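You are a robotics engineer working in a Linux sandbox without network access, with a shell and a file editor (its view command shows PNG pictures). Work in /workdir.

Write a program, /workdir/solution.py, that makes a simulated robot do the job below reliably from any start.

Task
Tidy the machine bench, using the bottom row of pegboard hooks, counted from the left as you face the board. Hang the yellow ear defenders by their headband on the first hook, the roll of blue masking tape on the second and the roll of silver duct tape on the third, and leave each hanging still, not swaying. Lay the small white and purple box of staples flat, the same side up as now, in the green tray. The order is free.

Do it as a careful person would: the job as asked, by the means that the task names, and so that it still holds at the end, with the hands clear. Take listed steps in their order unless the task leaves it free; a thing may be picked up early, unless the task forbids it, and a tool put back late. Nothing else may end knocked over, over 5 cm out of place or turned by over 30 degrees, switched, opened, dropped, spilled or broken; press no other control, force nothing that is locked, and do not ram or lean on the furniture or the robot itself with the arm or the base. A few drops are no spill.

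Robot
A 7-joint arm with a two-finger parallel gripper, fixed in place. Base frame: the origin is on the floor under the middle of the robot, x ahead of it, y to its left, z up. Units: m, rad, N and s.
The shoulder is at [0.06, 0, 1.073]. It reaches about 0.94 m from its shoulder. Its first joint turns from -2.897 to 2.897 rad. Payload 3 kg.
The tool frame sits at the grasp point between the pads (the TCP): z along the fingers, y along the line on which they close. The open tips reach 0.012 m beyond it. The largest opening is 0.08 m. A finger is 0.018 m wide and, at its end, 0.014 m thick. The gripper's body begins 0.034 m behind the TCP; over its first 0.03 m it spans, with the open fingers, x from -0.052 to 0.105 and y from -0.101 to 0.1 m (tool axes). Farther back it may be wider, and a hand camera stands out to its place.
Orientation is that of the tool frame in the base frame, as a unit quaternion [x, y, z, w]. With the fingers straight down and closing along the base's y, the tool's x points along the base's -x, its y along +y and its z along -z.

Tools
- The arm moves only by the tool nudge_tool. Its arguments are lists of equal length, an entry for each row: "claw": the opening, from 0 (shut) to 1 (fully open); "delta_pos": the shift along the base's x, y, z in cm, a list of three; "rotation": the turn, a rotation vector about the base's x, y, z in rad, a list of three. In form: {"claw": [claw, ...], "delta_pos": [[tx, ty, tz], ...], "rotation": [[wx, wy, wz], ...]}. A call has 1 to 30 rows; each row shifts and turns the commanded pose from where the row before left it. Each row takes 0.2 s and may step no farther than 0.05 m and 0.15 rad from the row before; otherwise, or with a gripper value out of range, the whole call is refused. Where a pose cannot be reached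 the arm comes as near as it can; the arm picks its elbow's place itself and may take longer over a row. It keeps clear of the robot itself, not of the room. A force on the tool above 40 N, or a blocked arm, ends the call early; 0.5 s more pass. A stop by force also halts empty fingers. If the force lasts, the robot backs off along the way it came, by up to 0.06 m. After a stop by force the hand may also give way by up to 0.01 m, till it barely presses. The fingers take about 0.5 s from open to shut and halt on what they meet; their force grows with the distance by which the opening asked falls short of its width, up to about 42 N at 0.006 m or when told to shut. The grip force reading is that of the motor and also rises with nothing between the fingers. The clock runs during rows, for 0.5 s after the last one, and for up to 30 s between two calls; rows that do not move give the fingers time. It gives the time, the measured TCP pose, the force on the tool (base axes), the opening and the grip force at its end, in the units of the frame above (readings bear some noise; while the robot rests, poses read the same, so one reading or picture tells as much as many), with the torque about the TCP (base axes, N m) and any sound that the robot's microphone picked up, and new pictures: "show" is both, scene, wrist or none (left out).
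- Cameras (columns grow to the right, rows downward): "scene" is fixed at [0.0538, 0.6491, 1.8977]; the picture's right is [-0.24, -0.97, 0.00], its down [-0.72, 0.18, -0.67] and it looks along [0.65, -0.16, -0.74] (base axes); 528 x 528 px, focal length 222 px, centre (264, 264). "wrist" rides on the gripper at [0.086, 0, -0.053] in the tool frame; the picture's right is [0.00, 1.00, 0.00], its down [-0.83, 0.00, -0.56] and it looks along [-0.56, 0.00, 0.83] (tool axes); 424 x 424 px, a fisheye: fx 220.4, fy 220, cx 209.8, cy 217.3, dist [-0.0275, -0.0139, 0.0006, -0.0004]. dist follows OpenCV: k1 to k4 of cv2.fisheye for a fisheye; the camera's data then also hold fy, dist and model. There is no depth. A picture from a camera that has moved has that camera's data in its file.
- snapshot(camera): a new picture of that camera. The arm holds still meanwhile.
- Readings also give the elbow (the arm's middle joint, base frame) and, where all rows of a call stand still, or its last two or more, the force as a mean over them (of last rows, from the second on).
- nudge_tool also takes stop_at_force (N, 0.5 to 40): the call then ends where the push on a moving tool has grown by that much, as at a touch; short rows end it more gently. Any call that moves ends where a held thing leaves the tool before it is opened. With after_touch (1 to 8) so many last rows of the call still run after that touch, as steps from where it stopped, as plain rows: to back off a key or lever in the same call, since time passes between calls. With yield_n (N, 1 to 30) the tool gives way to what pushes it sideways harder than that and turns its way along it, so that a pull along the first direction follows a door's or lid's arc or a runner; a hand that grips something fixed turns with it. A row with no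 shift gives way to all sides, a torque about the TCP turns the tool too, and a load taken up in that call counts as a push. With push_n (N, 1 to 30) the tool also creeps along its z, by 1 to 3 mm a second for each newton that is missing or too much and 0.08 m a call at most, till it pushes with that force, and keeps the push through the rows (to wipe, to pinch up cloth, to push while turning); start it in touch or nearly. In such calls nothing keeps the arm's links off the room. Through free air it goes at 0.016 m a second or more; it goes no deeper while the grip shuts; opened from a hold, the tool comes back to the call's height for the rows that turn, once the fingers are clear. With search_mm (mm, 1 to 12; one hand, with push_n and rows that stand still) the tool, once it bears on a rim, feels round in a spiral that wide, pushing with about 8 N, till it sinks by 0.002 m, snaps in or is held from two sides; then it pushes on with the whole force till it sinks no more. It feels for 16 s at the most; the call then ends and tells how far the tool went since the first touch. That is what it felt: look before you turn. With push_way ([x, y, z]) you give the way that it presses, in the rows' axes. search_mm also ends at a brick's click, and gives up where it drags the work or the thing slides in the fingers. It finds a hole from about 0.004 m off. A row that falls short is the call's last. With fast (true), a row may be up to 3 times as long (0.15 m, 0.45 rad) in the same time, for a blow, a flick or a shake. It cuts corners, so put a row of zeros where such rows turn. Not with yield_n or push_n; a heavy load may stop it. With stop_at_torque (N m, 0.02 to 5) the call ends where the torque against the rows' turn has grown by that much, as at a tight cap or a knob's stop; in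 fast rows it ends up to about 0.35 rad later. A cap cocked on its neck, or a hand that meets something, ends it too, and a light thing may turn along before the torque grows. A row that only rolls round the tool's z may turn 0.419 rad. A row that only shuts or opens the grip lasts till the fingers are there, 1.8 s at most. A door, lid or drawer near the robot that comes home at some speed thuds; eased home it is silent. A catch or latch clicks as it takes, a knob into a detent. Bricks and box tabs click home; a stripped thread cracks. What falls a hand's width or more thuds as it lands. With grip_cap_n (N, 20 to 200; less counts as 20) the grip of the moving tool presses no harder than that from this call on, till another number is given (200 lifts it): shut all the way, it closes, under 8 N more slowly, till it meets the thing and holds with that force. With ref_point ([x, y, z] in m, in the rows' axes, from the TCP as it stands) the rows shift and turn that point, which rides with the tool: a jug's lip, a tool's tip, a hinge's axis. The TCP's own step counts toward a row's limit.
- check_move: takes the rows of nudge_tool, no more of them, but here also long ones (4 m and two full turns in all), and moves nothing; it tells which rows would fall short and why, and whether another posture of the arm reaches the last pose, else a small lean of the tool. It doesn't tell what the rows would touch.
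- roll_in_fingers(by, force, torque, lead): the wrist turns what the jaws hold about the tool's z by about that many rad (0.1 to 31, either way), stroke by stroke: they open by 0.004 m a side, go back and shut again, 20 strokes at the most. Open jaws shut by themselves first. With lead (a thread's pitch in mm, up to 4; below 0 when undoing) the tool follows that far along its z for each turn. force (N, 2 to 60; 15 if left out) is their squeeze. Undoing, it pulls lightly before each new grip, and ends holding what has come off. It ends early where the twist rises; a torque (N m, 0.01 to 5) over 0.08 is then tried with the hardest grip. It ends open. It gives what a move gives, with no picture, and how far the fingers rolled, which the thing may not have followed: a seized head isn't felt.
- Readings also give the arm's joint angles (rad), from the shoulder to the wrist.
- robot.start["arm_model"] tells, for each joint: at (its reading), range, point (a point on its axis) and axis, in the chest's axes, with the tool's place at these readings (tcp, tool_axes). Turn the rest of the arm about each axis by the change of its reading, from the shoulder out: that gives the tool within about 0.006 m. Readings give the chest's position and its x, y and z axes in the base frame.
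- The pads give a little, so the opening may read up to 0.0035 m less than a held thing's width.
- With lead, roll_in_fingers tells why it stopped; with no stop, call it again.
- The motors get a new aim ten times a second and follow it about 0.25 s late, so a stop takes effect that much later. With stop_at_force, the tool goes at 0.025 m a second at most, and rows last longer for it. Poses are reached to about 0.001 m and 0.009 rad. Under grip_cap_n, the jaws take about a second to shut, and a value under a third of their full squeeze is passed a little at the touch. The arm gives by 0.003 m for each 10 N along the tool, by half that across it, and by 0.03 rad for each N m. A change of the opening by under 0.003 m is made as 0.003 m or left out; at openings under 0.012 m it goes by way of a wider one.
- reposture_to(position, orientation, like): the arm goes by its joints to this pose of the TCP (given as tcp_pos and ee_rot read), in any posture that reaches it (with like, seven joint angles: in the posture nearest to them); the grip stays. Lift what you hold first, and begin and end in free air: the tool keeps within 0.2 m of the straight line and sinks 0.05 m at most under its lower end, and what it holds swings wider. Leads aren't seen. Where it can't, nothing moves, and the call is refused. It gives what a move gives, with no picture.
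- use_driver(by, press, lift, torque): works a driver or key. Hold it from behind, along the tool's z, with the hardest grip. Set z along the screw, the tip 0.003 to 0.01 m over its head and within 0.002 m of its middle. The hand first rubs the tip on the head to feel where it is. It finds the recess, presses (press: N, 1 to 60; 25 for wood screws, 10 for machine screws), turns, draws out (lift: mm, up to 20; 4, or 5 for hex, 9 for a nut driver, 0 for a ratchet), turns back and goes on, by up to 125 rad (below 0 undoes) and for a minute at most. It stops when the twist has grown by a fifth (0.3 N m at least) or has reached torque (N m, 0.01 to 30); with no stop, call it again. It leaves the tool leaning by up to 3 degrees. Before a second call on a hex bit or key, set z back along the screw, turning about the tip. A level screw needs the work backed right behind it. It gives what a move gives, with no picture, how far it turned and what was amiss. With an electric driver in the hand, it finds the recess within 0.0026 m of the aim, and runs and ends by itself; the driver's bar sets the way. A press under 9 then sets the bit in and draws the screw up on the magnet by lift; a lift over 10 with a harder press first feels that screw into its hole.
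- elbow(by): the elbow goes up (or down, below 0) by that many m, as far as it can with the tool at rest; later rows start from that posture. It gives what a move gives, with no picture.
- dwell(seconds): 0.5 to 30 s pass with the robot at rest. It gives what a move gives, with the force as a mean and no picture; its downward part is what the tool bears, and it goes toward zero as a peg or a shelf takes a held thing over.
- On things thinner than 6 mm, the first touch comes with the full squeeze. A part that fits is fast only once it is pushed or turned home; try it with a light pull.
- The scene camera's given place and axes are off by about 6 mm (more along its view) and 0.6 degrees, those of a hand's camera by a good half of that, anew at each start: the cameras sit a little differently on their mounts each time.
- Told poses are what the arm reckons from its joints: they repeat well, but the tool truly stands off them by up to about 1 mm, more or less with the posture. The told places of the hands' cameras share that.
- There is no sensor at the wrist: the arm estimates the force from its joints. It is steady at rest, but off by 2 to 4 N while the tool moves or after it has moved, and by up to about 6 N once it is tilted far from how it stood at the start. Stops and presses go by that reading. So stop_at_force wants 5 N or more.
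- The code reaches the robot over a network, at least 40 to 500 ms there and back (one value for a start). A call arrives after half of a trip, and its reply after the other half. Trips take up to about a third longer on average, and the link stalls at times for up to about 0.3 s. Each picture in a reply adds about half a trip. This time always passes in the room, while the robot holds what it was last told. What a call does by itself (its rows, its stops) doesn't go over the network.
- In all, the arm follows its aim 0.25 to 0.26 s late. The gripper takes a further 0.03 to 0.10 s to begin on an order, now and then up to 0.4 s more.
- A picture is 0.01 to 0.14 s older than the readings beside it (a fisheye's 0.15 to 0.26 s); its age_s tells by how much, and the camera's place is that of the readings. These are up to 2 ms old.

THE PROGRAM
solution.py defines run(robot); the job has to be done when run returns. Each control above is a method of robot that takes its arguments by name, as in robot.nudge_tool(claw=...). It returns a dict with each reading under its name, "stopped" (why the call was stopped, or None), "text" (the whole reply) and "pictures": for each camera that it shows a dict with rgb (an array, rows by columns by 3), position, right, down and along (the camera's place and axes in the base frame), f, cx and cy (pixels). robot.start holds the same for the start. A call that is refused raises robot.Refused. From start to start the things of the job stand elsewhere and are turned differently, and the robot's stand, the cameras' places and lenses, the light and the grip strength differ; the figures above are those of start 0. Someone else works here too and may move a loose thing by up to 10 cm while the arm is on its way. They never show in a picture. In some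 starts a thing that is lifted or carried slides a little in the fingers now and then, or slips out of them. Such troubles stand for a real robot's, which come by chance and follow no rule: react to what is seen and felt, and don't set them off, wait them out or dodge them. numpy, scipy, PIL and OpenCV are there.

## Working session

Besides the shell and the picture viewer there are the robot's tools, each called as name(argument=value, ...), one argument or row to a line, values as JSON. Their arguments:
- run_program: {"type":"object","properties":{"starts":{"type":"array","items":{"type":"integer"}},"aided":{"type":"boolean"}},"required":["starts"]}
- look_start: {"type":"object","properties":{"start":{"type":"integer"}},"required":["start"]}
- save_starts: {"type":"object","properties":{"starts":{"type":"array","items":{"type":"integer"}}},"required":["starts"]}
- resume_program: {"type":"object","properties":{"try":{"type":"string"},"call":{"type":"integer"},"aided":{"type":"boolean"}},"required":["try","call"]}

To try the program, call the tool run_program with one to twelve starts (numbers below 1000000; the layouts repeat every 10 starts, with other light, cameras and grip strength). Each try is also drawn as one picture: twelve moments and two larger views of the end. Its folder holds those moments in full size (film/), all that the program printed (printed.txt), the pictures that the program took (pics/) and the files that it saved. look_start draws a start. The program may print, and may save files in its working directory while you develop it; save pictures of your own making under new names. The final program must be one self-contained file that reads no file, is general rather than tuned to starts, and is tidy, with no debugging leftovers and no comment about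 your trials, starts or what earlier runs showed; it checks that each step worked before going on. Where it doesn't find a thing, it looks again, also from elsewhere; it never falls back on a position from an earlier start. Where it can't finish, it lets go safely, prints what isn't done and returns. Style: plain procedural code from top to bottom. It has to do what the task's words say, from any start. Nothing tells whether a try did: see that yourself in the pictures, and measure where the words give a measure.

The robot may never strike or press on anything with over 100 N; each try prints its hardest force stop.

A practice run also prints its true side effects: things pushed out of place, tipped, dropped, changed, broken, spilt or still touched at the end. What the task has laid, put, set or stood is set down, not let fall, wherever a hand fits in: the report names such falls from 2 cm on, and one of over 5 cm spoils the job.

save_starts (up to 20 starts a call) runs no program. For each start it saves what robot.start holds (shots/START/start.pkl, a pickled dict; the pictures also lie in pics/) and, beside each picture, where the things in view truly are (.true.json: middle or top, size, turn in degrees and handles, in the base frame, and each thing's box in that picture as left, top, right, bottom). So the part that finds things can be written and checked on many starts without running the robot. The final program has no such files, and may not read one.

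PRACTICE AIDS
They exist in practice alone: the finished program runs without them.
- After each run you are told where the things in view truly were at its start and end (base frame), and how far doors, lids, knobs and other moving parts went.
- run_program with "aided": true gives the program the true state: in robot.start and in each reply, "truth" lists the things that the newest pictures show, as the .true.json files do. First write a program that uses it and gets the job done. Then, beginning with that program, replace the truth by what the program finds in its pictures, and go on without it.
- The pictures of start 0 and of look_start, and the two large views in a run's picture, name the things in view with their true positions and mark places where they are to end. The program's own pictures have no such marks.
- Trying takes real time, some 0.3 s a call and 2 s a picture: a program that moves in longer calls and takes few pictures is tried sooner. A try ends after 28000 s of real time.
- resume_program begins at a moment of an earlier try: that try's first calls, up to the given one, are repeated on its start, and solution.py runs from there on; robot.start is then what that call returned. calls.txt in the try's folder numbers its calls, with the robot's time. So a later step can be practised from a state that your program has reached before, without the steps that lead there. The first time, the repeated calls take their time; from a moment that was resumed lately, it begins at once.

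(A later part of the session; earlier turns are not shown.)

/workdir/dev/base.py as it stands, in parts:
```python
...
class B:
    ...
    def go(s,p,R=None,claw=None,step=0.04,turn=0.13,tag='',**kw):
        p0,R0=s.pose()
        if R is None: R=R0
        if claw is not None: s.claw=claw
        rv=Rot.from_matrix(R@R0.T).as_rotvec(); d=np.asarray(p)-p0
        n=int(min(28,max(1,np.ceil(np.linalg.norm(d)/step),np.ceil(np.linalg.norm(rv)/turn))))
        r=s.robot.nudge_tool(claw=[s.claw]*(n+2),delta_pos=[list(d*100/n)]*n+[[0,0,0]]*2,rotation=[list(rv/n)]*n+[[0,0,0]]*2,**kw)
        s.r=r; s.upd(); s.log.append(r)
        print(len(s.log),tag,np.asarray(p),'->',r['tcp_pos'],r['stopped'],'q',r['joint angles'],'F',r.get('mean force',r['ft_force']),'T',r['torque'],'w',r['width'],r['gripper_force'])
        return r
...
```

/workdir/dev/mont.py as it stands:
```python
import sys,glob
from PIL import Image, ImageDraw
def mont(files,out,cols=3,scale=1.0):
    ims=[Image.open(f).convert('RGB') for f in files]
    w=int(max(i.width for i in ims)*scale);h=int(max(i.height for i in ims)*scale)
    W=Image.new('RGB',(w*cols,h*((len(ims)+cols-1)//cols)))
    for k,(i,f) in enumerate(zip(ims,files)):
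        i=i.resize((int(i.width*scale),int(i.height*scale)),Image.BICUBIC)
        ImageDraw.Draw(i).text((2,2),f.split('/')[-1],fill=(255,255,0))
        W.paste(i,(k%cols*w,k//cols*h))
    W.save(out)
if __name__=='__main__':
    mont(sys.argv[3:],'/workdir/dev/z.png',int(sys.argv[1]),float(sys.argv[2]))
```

View /workdir/dev/z.png

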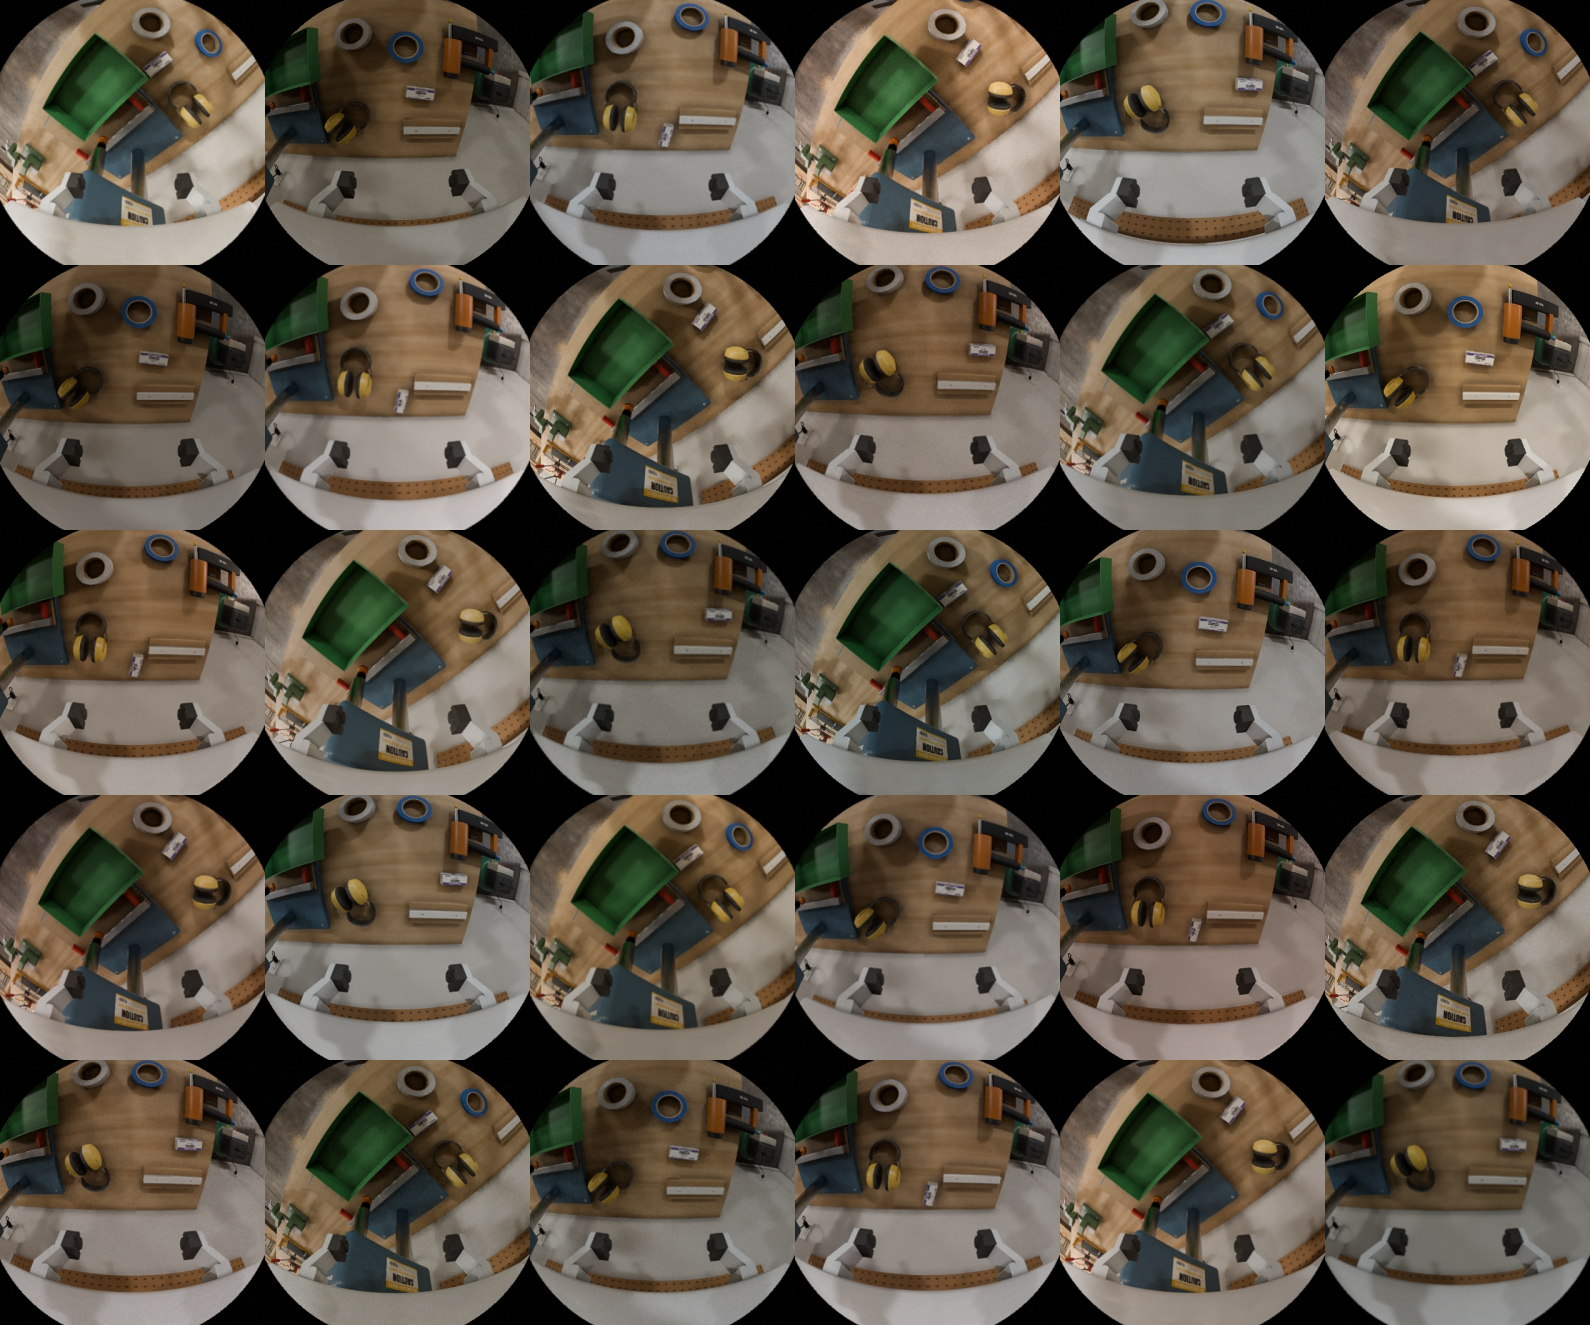

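```bash
mkdir -p /workdir/dev/src; cd /workdir/dev/src; cat > 10_head.py <<'E'
"""Tidy the machine bench: hang three things on the pegboard, lay the staple box in the tray.

Poses are 4 x 4 matrices in the room frame, which is set up from the pegboard as the wrist camera
finds it: the origin lies on the floor under the board's left edge, x points into the wall, y to the
left and z up. The state of the work is passed round as `s`.
"""
from types import SimpleNamespace

import cv2
import numpy as np
from scipy.optimize import least_squares
from scipy.spatial.transform import Rotation

X, Y, Z = np.eye(3)
inv = np.linalg.inv

BENCH_TOP = 0.88
HOLE_PITCH = 0.0254
# What is mounted round the pegboard and has to be kept clear of: x, y and z ranges.
FURNITURE = np.array([
    [[0.0, 1.0], [-3.0, 2.0], [0.0, 3.0]],            # wall
    [[-0.105, 0.0], [-0.74, -0.17], [1.29, 1.326]],   # shelf
    [[-0.093, 0.0], [-0.50, -0.17], [1.29, 1.364]],   # jars on the shelf
    [[-0.09, 0.0], [-0.9, 0.0], [1.6, 1.8]],          # upper row of hooks
    [[-0.09, 0.0], [-0.88, -0.74], [1.40, 1.6]],      # hooks further right
    [[-0.58, -0.10], [-1.12, -0.70], [0.0, 0.925]],   # borer: base
    [[-0.33, -0.28], [-1.12, -0.70], [0.0, 0.975]],   # borer: fence
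    [[-0.37, -0.13], [-0.95, -0.87], [0.0, 1.2]],     # borer: column and spindle
    [[-0.41, -0.11], [-0.985, -0.84], [1.15, 1.29]],  # borer: head
    [[-0.30, -0.12], [-0.985, -0.84], [1.2, 1.45]],   # borer: motor
    [[-0.54, -0.30], [-1.02, -0.97], [1.22, 1.42]],   # borer: feed lever
])
EAR, BLUE, DUCT, BOX, TRAY = "ear defenders", "masking tape", "duct tape", "staple box", "tray"


# ---------------------------------------------------------------- geometry

def shift(*place):
    pose = np.eye(4)
    pose[:3, 3] = np.hstack(place)
    return pose


def turn(axis, angle=1.0):
    pose = np.eye(4)
    pose[:3, :3] = cv2.Rodrigues(np.asarray(axis, float) * angle)[0]
    return pose


def frame(x_axis, y_axis, z_axis):
    pose = np.eye(4)
    pose[:3, :3] = np.column_stack([x_axis, y_axis, z_axis])
    return pose


def moved(pose, points):
    return np.asarray(points) @ pose[:3, :3].T + pose[:3, 3]


def turn_between(start, end):
    return Rotation.from_matrix(end[:3, :3] @ start[:3, :3].T).as_rotvec()


def distance(one, other):
    return np.linalg.norm(one[:3, 3] - other[:3, 3])


def grid(xs, ys, zs):
    return np.stack(np.meshgrid(xs, ys, zs, indexing="ij"), -1).reshape(-1, 3).astype(float)


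def hand_pose(place, pitch=0.0, heading=0.0, roll=0.0):
    """Fingers down and camera towards the robot; then rolled, pitched forward and turned left."""
    return shift(place) @ turn(Z, heading) @ turn(Y, -pitch) @ frame(-X, Y, -Z) @ turn(Z, roll)


E
cat > 20_arm.py <<'E'
# ---------------------------------------------------------------- the arm and its clearance

def arm_chain(s, joints):
    """The tool's pose, and a point on the axis and the axis of each joint."""
    model = s.robot.start["arm_model"]
    link = s.base @ shift(s.robot.start["chest position"]) @ frame(*s.robot.start["chest axes"])
    points, axes = [], []
    for angle, at, point, axis in zip(joints, model["at"], model["point"], model["axis"]):
        points.append(moved(link, point))
        axes.append(link[:3, :3] @ axis)
        joint = turn(axis, angle - at)
        joint[:3, 3] = point - joint[:3, :3] @ point
        link = link @ joint
    return link @ shift(model["tcp"]) @ frame(*model["tool_axes"]), np.array(points), np.array(axes)


def solve_arm(s, target, seed):
    """Joint angles for a tool pose, near the seed and with the elbow up; None if out of reach."""
    low, high = (np.array(s.robot.start["arm_model"]["range"]) + [0.08, -0.08]).T
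    low[3] = 0.55  # the elbow is straight at a little less than this
    joints = np.array(seed, float)
    for step in range(60):
        tool, points, axes = arm_chain(s, joints)
        error = np.r_[target[:3, 3] - tool[:3, 3], 0.3 * turn_between(tool, target)]
        jacobian = np.r_[np.cross(axes, tool[:3, 3] - points).T, 0.3 * axes.T]
        outside = np.clip(joints, low, high) - joints
        stiffness = 1.0 * (outside != 0)
        upright = np.array([0, 0, 2e-5, 0, 4e-6, 0, 0])
        change = np.linalg.solve(jacobian.T @ jacobian + np.diag(stiffness + upright + 2e-4),
                                 jacobian.T @ error + stiffness * outside - upright * joints)
        if np.abs(change).max() < 2e-3 and step:
            break
        joints += change * min(1.0, 0.35 / np.abs(change).max(initial=1e-9))
    return joints if np.linalg.norm(error) < 0.002 and np.abs(outside).max() < 0.02 else None


def postures(s, target):
    """The postures that reach a tool pose, the most natural first."""
    place = moved(inv(s.base), target[:3, 3])
    low, high = np.array(s.robot.start["arm_model"]["range"]).T
    found = []
    for wrist in (-2.9, -1.3, 0.3, 1.7):
        bend = 1.4 if target[2, 2] < -0.5 else 0.2
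        joints = solve_arm(s, target, [np.arctan2(place[1], place[0]), 0.1, 0, 1.7, 0, bend, wrist])
        if joints is not None and all(np.abs(joints - other).max() > 0.3 for other in found):
            found.append(joints)
    return sorted(found, key=lambda q: awkwardness(q, low, high))


def awkwardness(joints, low, high):
    near_limit = np.maximum(0, 0.45 - np.minimum(joints - low, high - joints)).sum()
    return 0.5 * abs(joints[2]) + 0.3 * abs(joints[4]) + 3 * near_limit + 2 * max(0, joints[4] - 1)


def finger_points(opening):
    """Corners of the two fingers in the tool frame: tip, slanting part and root of each."""
    outlines = [[(0, 0.012), (0.014, 0.012), (0, -0.009), (0.015, -0.009)],
                [(0, -0.009), (0.015, -0.009), (0.012, -0.027), (0.026, -0.025)],
                [(0.012, -0.027), (0.026, -0.025), (0.011, -0.036), (0.026, -0.036)]]
    return np.array([[(x, side * (opening / 2 + y), z) for y, z in outline for x in (-0.009, 0.009)]
                     for side in (-1, 1) for outline in outlines])


def hand_points(opening):
    """Points on the outside of the fingers, the palm and the camera, in the tool frame."""
    return np.vstack([finger_points(opening).reshape(-1, 3),
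                      grid([-0.022, 0.022], np.linspace(-0.101, 0.101, 13), [-0.034]),
                      grid([-0.032, 0.032], np.linspace(-0.101, 0.101, 9), [-0.055, -0.09]),
                      grid([-0.052], [-0.02, 0.02], [-0.055]),
                      grid([0.05, 0.078, 0.105], [-0.025, 0, 0.025], [-0.04, -0.075])])


def furniture_gap(points):
    """Distance of each point from the furniture; below zero inside it."""
    beyond = np.maximum(FURNITURE[:, :, 0] - points[:, None], points[:, None] - FURNITURE[:, :, 1])
    gaps = np.linalg.norm(np.maximum(beyond, 0), axis=2) + np.minimum(beyond.max(axis=2), 0)
    return gaps.min(axis=1)


def arm_gap(s, joints):
    """The least distance of the wrist and forearm from the furniture."""
    tool, points, axes = arm_chain(s, joints)
    elbow, wrist = points[3], points[5]
    balls = [(moved(tool, (0, 0, z)), 0.05) for z in (-0.10, -0.15, -0.20, -0.25)]
    balls += [(wrist + axes[5] * 0.085 - axes[4] * back, 0.055) for back in (0, 0.1)]
    balls += [(wrist + (elbow - wrist) * share, 0.07) for share in (0, 0.25, 0.5, 0.75, 1)]
    centres, radii = map(np.array, zip(*balls))
    return (furniture_gap(centres) - radii).min()


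def travel_gap(s, start, end):
    """The least clearance on the way between two postures; what is held counts as part of the hand."""
    outline = hand_points(0.08)
    if s.held:
        outline = np.vstack([outline, moved(s.in_hand, SHAPES[s.held].points[::5])])
    gaps = []
    for joints in np.linspace(start, end, 4 + int(6 * np.abs(end - start).max())):
        points = moved(arm_chain(s, joints)[0], outline)
        gaps.append(min(arm_gap(s, joints), furniture_gap(points).min(), points[:, 2].min() - 0.97))
    return np.min(gaps) - min(gaps[0] - 0.005, gaps[-1] - 0.005, 0.03)


# ---------------------------------------------------------------- moving

def tool_pose(s, reply=None):
    reply = reply or s.reply
    return s.base @ shift(reply["tcp_pos"]) @ turn(Rotation.from_quat(reply["ee_rot"]).as_rotvec())


def rows_through(s, targets, step):
    """Rows for nudge_tool that lead in straight lines through the poses."""
    start, shifts, turns = inv(s.base) @ tool_pose(s), [], []
    for target in targets:
        end = inv(s.base) @ target
        way, twist = end[:3, 3] - start[:3, 3], turn_between(start, end)
        count = 1 + int(max(np.linalg.norm(way) / step, np.linalg.norm(twist) / min(0.13, 4 * step)))
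        shifts += [list(100 * way / count)] * count
        turns += [list(twist / count)] * count
        start = end
    return shifts, turns


def nudge(s, shifts, turns, **options):
    claw = [s.opening / 0.08] * len(shifts)
    s.reply = s.robot.nudge_tool(claw=claw, delta_pos=shifts, rotation=turns, **options)
    TRACE(s, "nudge")
    check_hold(s)
    return s.reply["stopped"] is None


def check_hold(s):
    if s.held and s.reply["width"] < 0.6 * GRIP_WIDTH[s.held]:
        name, s.held = s.held, None
        raise RuntimeError(f"the {name} slipped out of the fingers")


def glide(s, *targets, step=0.035, touch=None):
    """Move the tool in straight lines. False if it was stopped, e.g. by a push of `touch` newtons."""
    shifts, turns = rows_through(s, targets, step)
    options = {"stop_at_force": touch} if touch else {}
    return all(nudge(s, shifts[i:i + 30], turns[i:i + 30], **options) for i in range(0, len(shifts), 30))


def set_fingers(s, opening, rows=3):
    s.opening = opening
    nudge(s, [[0, 0, 0]] * rows, [[0, 0, 0]] * rows)


def reposture(s, joints, target):
    target = inv(s.base) @ target
    s.reply = s.robot.reposture_to(position=list(target[:3, 3]), like=list(joints),
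                                   orientation=list(Rotation.from_matrix(target[:3, :3]).as_quat()))
    TRACE(s, f"reposture {np.round(joints, 2)}")
    check_hold(s)
    if s.reply["stopped"]:
        raise RuntimeError(f"the arm was stopped on its way: {s.reply['stopped']}")


def tucked(joints):
    """The same wrist and heading, with the arm drawn in above the bench."""
    return np.array([joints[0] + joints[2] * np.cos(joints[1]), -0.55, 0, 2.05, *joints[4:]])


def travel(s, target, joints=None):
    """Go through free air to a tool pose, by way of a drawn-in posture if need be."""
    if joints is None:
        choices = postures(s, target)
        if not choices:
            raise RuntimeError("a pose is out of reach")
        joints = choices[0]
    start = np.array(s.reply["joint angles"])
    routes = [[], [tucked((start + joints) / 2)], [tucked(start)], [tucked(joints)],
              [tucked(start), tucked(joints)]]
    for route in routes:
        stops = [start, *route, joints]
        if all(travel_gap(s, a, b) >= 0 for a, b in zip(stops, stops[1:])):
            break
    for stop in route:
        reposture(s, stop, arm_chain(s, stop)[0])
    reposture(s, joints, target)


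E
cat > 30_cam.py <<'E'
# ---------------------------------------------------------------- pictures

def look(s):
    """A new wrist picture, taken once the arm has settled."""
    nudge(s, [[0, 0, 0]], [[0, 0, 0]], show="wrist")
    return wrist_view(s, s.reply)


def wrist_view(s, reply):
    picture = reply["pictures"]["wrist"]
    told = shift(picture["position"]) @ frame(picture["right"], picture["down"], picture["along"])
    return SimpleNamespace(rgb=picture["rgb"], lens=picture, told=told, reply=reply, colours=None)


def camera_pose(s, view):
    return s.base @ view.told @ s.mount


def lens_spread(lens, angle):
    return np.polyval([*np.asarray(lens["dist"])[::-1], 1.0], np.minimum(angle, 1.4) ** 2)


def project(s, view, points):
    """Pixels at which points appear in the fisheye picture."""
    local, lens = moved(inv(camera_pose(s, view)), points), view.lens
    sideways = np.hypot(local[..., 0], local[..., 1]) + 1e-9
    angle = np.arctan2(sideways, local[..., 2])
    scale = angle * lens_spread(lens, angle) / sideways
    return local[..., :2] * scale[..., None] * [lens["f"], lens["fy"]] + [lens["cx"], lens["cy"]]


def lens_rays(lens, pixels):
    """Unit rays through pixels, in the camera's axes."""
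    flat = (pixels - [lens["cx"], lens["cy"]]) / [lens["f"], lens["fy"]]
    angle = radius = np.linalg.norm(flat, axis=-1) + 1e-9
    for _ in range(8):
        angle = radius / lens_spread(lens, angle)
    return np.concatenate([flat * (np.sin(angle) / radius)[..., None], np.cos(angle)[..., None]], -1)


def on_plane(s, view, pixels, axis, level):
    """Where the rays through pixels meet the plane on which the given coordinate is `level`."""
    camera = camera_pose(s, view)
    rays = lens_rays(view.lens, pixels) @ camera[:3, :3].T
    return camera[:3, 3] + rays * ((level - camera[axis, 3]) / rays[..., axis])[..., None]


def sample(image, pixels):
    """An image's values at an array of pixels; zero outside."""
    pixels = np.float32(pixels)
    flat = pixels if pixels.ndim == 3 else pixels.reshape(1, -1, 2)
    values = cv2.remap(image, flat, None, cv2.INTER_LINEAR)
    return values.reshape(pixels.shape[:-1] + image.shape[2:])


def blur(image, sigma):
    return cv2.GaussianBlur(np.float32(image), (0, 0), sigma)


def open_view(s, view):
    """1 where the picture shows the room, 0 on the dark rim, the palm and the fingers."""
    height, width = view.rgb.shape[:2]
    rays = lens_rays(view.lens, np.stack(np.meshgrid(np.arange(width), np.arange(height)), -1))
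    tool = tool_pose(s, view.reply)
    camera = inv(tool) @ camera_pose(s, view)
    along = rays @ camera[:3, :3].T
    past_palm = along[..., 2] * (camera[0, 3] - 0.024) > along[..., 0] * (camera[2, 3] + 0.032)
    mask = np.uint8(past_palm & (blur(view.rgb.max(axis=2), 1.5) > 7) & (rays[..., 2] > np.cos(1.12)))
    for part in project(s, view, moved(tool, finger_points(view.reply["width"]))):
        cv2.fillConvexPoly(mask, cv2.convexHull(np.int32(part)), 0)
    return np.float32(cv2.erode(mask, np.ones((7, 7), np.uint8)))


def tints(s, rgb, sigma=0.8):
    """Red over green, green over blue, and brightness: logarithms, all zero for the palm's white."""
    red, green, blue = np.moveaxis(np.log((blur(rgb, sigma) + 2) / s.white), -1, 0).astype(np.float32)
    return red - green, green - blue, (red + green + blue) / 3


def ramp(values, zero, one):
    return np.clip((values - zero) / (one - zero), 0, 1)


E
cat > 40_board.py <<'E'
# ---------------------------------------------------------------- the pegboard and its hooks

def board_brown(s, rgb, sigma):
    warm, yellow, light = tints(s, rgb, sigma)
    return (warm > 0.2) & (yellow > 0.25) & (warm > 0.45 * yellow) & (light > -2.5)


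def dark_spots(rgb, usable, size):
    """Centres of the dark spots of about the given radius in pixels."""
    red = rgb[..., 0] + 1.0
    depth = blur(red, size) / blur(red, 3.5 * size)
    window = np.ones((2 * int(2.5 * size) + 1,) * 2, np.uint8)
    rows, columns = np.nonzero((depth == cv2.erode(depth, window)) & (depth < 0.95) & usable)
    inside = (np.minimum(rows, columns) > 0) & (rows < red.shape[0] - 1) & (columns < red.shape[1] - 1)
    rows, columns = rows[inside], columns[inside]
    offsets = []
    for down, right in ((0, 1), (1, 0)):
        before, after = depth[rows - down, columns - right], depth[rows + down, columns + right]
        offsets.append((before - after) / (2 * (before + after - 2 * depth[rows, columns]) + 1e-9))
    return np.column_stack([columns + offsets[0], rows + offsets[1]])


def board_plane(s, view):
    """The upright plane on which the holes in a picture form the pegboard's grid, or None."""
    camera = camera_pose(s, view)
    holes = dark_spots(view.rgb, board_brown(s, view.rgb, 3) & (open_view(s, view) > 0), 1.0)
    rays = lens_rays(view.lens, holes) @ camera[:3, :3].T
    rays = rays[rays[:, 2] > -0.4]
    if len(rays) < 60:
        return None
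    rays = rays[::1 + len(rays) // 400]
    depths = 0.3 * 1.004 ** np.arange(270)
    best = (0, 0, 0)
    for heading in np.arctan2(*rays.mean(axis=0)[1::-1]) + np.arange(-1.2, 1.2, 0.01):
        ahead, left, up = moved(turn(Z, -heading), rays).T
        phases = np.float32(2 * np.pi / HOLE_PITCH * depths[:, None, None]
                            * np.array([left, up]) / np.maximum(ahead, 0.1))
        agreement = np.hypot(np.cos(phases).mean(axis=2), np.sin(phases).mean(axis=2)).min(axis=1)
        best = max(best, (agreement.max(), heading, depths[agreement.argmax()]))
    agreement, heading, depth = best
    DEBUG("board_plane", len(rays), np.round(best, 3))
    if agreement < 0.3:
        return None
    return shift(camera[0, 3], camera[1, 3], 0) @ turn(Z, heading) @ shift(depth, 0, 0)


def board_sheet(s, view, ys, zs, out=0.0):
    """The picture laid flat on the board (rows go down it), and where that is in open view."""
    pixels = project(s, view, grid([-out], ys, zs).reshape(len(ys), len(zs), 3).transpose(1, 0, 2))
    return sample(np.float32(view.rgb), pixels), sample(open_view(s, view), pixels) > 0.99


def calibrate(s, views):
    """Fit the board's plane and the camera's seat on the hand to the holes seen from several sides."""
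    base, mount, sights = s.base, s.mount, []
    for view in views:
        _, y, z = camera_pose(s, view)[:3, 3]
        ys, zs = y + np.arange(0.3, -0.3, -0.001), z + np.arange(0.25, -0.25, -0.001)
        sheet, seen = board_sheet(s, view, ys, zs)
        usable = cv2.erode(np.uint8(seen & board_brown(s, sheet, 5)), np.ones((13, 13), np.uint8))
        spots = dark_spots(sheet, usable > 0, 2.5)
        points = np.column_stack([0 * spots[:, 0], [ys[0], zs[0]] - 0.001 * spots])
        sights.append((view, project(s, view, points)))

    def waves(change):
        s.base = shift(0.003 * change[0], 0, 0) @ turn(Z, 0.01 * change[1]) @ base
        s.mount = shift(0.003 * change[2:5]) @ turn(0.006 * change[5:8])
        return [np.exp(2j * np.pi / HOLE_PITCH * on_plane(s, view, pixels, 0, 0)[:, 1:])
                for view, pixels in sights]

    def misfit(change, together):
        seen = waves(change)
        if together:
            seen = [np.vstack(seen)]
        off_grid = np.vstack([np.angle(wave / wave.mean(axis=0)) for wave in seen]).ravel() / 0.2
        return np.r_[np.arcsinh(np.arcsinh(off_grid)), 3 * change[2:]]

    change = np.r_[0, 0, mount[:3, 3] / 0.003, turn_between(np.eye(4), mount) / 0.006]
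    for together in (False, True):
        change = least_squares(misfit, change, args=(together,), max_nfev=25).x
    agreement = np.vstack(waves(change)).mean(axis=0)
    DEBUG("calibrate", [len(p) for _, p in sights], change.round(2), np.abs(agreement), [np.round(np.angle(w.mean(axis=0)/agreement)*4.04,1).tolist() for w in waves(change)])
    if np.abs(agreement).min() < 0.5:
        raise RuntimeError("the pictures of the pegboard do not agree")
    return np.angle(agreement) * HOLE_PITCH / (2 * np.pi)


def find_board(s):
    """Set up the room frame. Returns the pictures taken and the height of the board's lower edge."""
    shoulder = arm_chain(s, s.reply["joint angles"])[1][0] * [1, 1, 0]

    def look_out(heading, out):
        target = hand_pose(shoulder + moved(turn(Z, heading), (out, 0, 1.42)), 0.9, heading)
        reposture(s, postures(s, target)[0], target)
        return look(s)

    here = tool_pose(s)
    inward = shoulder - here[:3, 3] * [1, 1, 0]
    glide(s, shift(inward * (1 - 0.36 / np.linalg.norm(inward)) + 0.04 * Z) @ here)
    for heading in (0.3, 0.9, -0.3, -0.9, 1.5, -1.5):
        plane = board_plane(s, look_out(heading, 0.38))
        if plane is not None:
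            view = look_out(np.arctan2(plane[1, 0], plane[0, 0]), 0.42)
            plane = board_plane(s, view)
        if plane is not None:
            break
    else:
        raise RuntimeError("the pegboard was not found")
    s.base = inv(plane)
    ys, zs = np.arange(0.8, -0.8, -0.004), np.arange(1.9, 1.05, -0.004)
    sheet, seen = board_sheet(s, view, ys, zs)
    brown = cv2.morphologyEx(np.uint8(seen & board_brown(s, sheet, 1)), cv2.MORPH_OPEN, np.ones((3, 3)))
    left = ys[np.argmax(brown.sum(axis=0) > 25)]
    bottom = zs[np.nonzero(brown.sum(axis=1) > 25)[0][-1]]
    s.base = shift(0, -left, 0) @ s.base
    return view, bottom


E
cd ..; cat > build.sh <<'E'
#!/bin/bash
# dev build: sources + debug hooks + optional test driver
cd /workdir/dev
cat src/[0-8]*.py dbg.py ${1:-src/90_run.py} > ../solution.py
E
chmod +x build.sh
cat > dbg.py <<'E'
import pickle, sys
np.set_printoptions(precision=4, suppress=True, linewidth=200)
LOG = []
def DEBUG(*a): print(*a)
def TRACE(s, what):
    r = s.reply
    LOG.append(dict(r, base=s.base.copy(), mount=s.mount.copy(), held=s.held, in_hand=getattr(s,'in_hand',None), what=what))
    print(f"#{len(LOG)} t{r['t']:.0f} {what}{' pic' if r.get('pictures') else ''}", tool_pose(s)[:3, 3], 'q', np.round(r['joint angles'], 2).tolist(), 'F', r['ft_force'], 'w', r['width'], (r['stopped'] or '')[:90])
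def SAVE(s):
    pickle.dump((s.robot.start, LOG), open('log.pkl', 'wb'))
E
cat > drv1.py <<'E'
def run(robot):
    s = SimpleNamespace(robot=robot, reply=robot.start, base=np.eye(4), mount=np.eye(4), opening=0.08, held=None)
    s.white = np.median(robot.start['pictures']['wrist']['rgb'][388:408, 170:250].reshape(-1, 3), axis=0) + 2
    try:
        v, bottom = find_board(s); views=[v]
        print('bottom', bottom, s.base)
        for T in (hand_pose((-0.33,-0.36,1.46),1.0), hand_pose((-0.27,-0.32,1.50),np.pi/2,0,np.pi)):
            travel(s, T); views.append(look(s))
        calibrate(s, views)
        for y in (-0.20,-0.44):
            travel(s, hand_pose((-0.17,y,1.49),np.pi/2,0,np.pi)); views.append(look(s))
        calibrate(s, views)
        sh,tu=rows_through(s,[hand_pose((-0.17,-0.44,1.49),np.pi/2,0,np.pi),hand_pose((0.1,-0.44,1.49),np.pi/2,0,np.pi)],0.03)
        print(robot.check_move(claw=[1]*len(sh),delta_pos=sh,rotation=tu))
        print(robot.check_move(claw=[1]*2,delta_pos=sh[:2],rotation=tu[:2]))
        for p,pitch in (((-0.47,-0.56,1.17),-0.4),((-0.47,-0.24,1.17),-0.4),((-0.28,-0.40,1.17),-0.4)):
            travel(s, hand_pose(p,pitch)); look(s)
    finally:
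        SAVE(s)
E
./build.sh drv1.py; cd ..; python3 -c "import solution"
```

```text
(no output)
```

run_program(
  starts=[3],
  aided=true,
)

```text
start 3: the program crashed; ended at 2 s after 2 calls; force stops 0; side effects: none; picture: runs/008_start3/film.png
truly, at the start (base frame, m): ear defenders middle [0.59, 0.27, 0.921], turned -116.0 degrees; bottom left pegboard hook top [0.36, 0.81, 1.503], turned -45.0 degrees; masking tape middle [0.231, 0.293, 0.892], turned 16.0 degrees; bottom second pegboard hook top [0.551, 0.642, 1.502], turned -45.0 degrees; duct tape middle [0.353, 0.162, 0.904], turned -144.0 degrees; bottom third pegboard hook top [0.701, 0.468, 1.503], turned -45.0 degrees; staple box middle [0.359, 0.452, 0.892], turned -90.0 degrees; offcuts tray inside top [0.573, -0.021, 0.928], turned 135.0 degrees; borer switch middle [0.704, -0.032, 1.236], turned to -24.0 degrees (shut -24.0, open 24.0); borer feed lever middle [0.756, -0.097, 1.324], turned to -0.0 degrees (shut 0.0, open 60.0); borer quill middle [0.746, 0.011, 1.114], slid to -0.0 (shut 0.0, open 0.05); borer spindle middle [0.746, 0.011, 1.018], turned to 0.0 degrees (shut 0.0, open 360.0); offcuts tray middle [0.573, -0.021, 0.96], turned 135.0 degrees
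truly, at the end (base frame, m): ear defenders middle [0.59, 0.27, 0.921], turned -116.0 degrees; bottom left pegboard hook top [0.36, 0.81, 1.503], turned -45.0 degrees; masking tape middle [0.231, 0.293, 0.892], turned 16.0 degrees; bottom second pegboard hook top [0.551, 0.642, 1.502], turned -45.0 degrees; duct tape middle [0.353, 0.162, 0.904], turned -144.0 degrees; bottom third pegboard hook top [0.701, 0.468, 1.503], turned -45.0 degrees; staple box middle [0.359, 0.452, 0.892], turned -90.0 degrees; offcuts tray inside top [0.573, -0.021, 0.928], turned 135.0 degrees; borer switch middle [0.704, -0.032, 1.236], turned to -24.0 degrees (shut -24.0, open 24.0); borer feed lever middle [0.756, -0.097, 1.324], turned to -0.0 degrees (shut 0.0, open 60.0); borer quill middle [0.746, 0.011, 1.114], slid to -0.0 (shut 0.0, open 0.05); offcuts tray middle [0.573, -0.021, 0.96], turned 135.0 degrees
truly, parts that move: borer switch turns from -24 (shut) to 24 (open) degrees: -24 at the start, -24 to -24 on the way, -24 at the end; borer feed lever turns from 0 (shut) to 60 (open) degrees: -0 at the start, -0 to -0 on the way, -0 at the end; borer quill slides from 0 (shut) to 50 (open) mm: -0 at the start, -0 to -0 on the way, -0 at the end; borer spindle turns from 0 (shut) to 360 (open) degrees: 0 at the start, 0 to 0 on the way, 0 at the end
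#1 t2 nudge [ 0.4094 -0.0873  1.3458] q [-0.15, -0.52, -0.06, 1.87, -0.03, 1.79, -0.21] F [1.1, -0.2, -0.4] w 0.0801 
Traceback (most recent call last):
  File "solution.py", line 474, in run
    v, bottom = find_board(s); views=[v]
                ~~~~~~~~~~^^^
  File "solution.py", line 442, in find_board
    plane = board_plane(s, look_out(heading, 0.38))
                           ~~~~~~~~^^^^^^^^^^^^^^^
  File "solution.py", line 435, in look_out
    reposture(s, postures(s, target)[0], target)
    ~~~~~~~~~^^^^^^^^^^^^^^^^^^^^^^^^^^^^^^^^^^^
  File "solution.py", line 227, in reposture
    s.reply = s.robot.reposture_to(position=list(target[:3, 3]), like=list(joints),
              ~~~~~~~~~~~~~~~~~~~~^^^^^^^^^^^^^^^^^^^^^^^^^^^^^^^^^^^^^^^^^^^^^^^^^
Refused: it found no way there; nothing moved
```

```bash
cd /workdir; P=$(ls -d runs/* | tail -1); head -24 $P/printed.txt | cut -c1-260; python3 dev/mont.py 3 1 $(ls $P/pics/*wrist.png | sed -n '2,10p')
```

```text
#1 t2 nudge [ 0.4094 -0.0873  1.3458] q [-0.15, -0.52, -0.06, 1.87, -0.03, 1.79, -0.21] F [1.1, -0.2, -0.4] w 0.0801 
Traceback (most recent call last):
  File "solution.py", line 474, in run
    v, bottom = find_board(s); views=[v]
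                ~~~~~~~~~~^^^
  File "solution.py", line 442, in find_board
    plane = board_plane(s, look_out(heading, 0.38))
                           ~~~~~~~~^^^^^^^^^^^^^^^
  File "solution.py", line 435, in look_out
    reposture(s, postures(s, target)[0], target)
    ~~~~~~~~~^^^^^^^^^^^^^^^^^^^^^^^^^^^^^^^^^^^
  File "solution.py", line 227, in reposture
    s.reply = s.robot.reposture_to(position=list(target[:3, 3]), like=list(joints),
              ~~~~~~~~~~~~~~~~~~~~^^^^^^^^^^^^^^^^^^^^^^^^^^^^^^^^^^^^^^^^^^^^^^^^^
  File "/workdir/dev/mont.py", line 13, in <module>
    mont(sys.argv[3:],'/workdir/dev/z.png',int(sys.argv[1]),float(sys.argv[2]))
    ~~~~^^^^^^^^^^^^^^^^^^^^^^^^^^^^^^^^^^^^^^^^^^^^^^^^^^^^^^^^^^^^^^^^^^^^^^^
  File "/workdir/dev/mont.py", line 5, in mont
    w=int(max(i.width for i in ims)*scale);h=int(max(i.height for i in ims)*scale)
          ~~~^^^^^^^^^^^^^^^^^^^^^^
ValueError: max() iterable argument is empty
```

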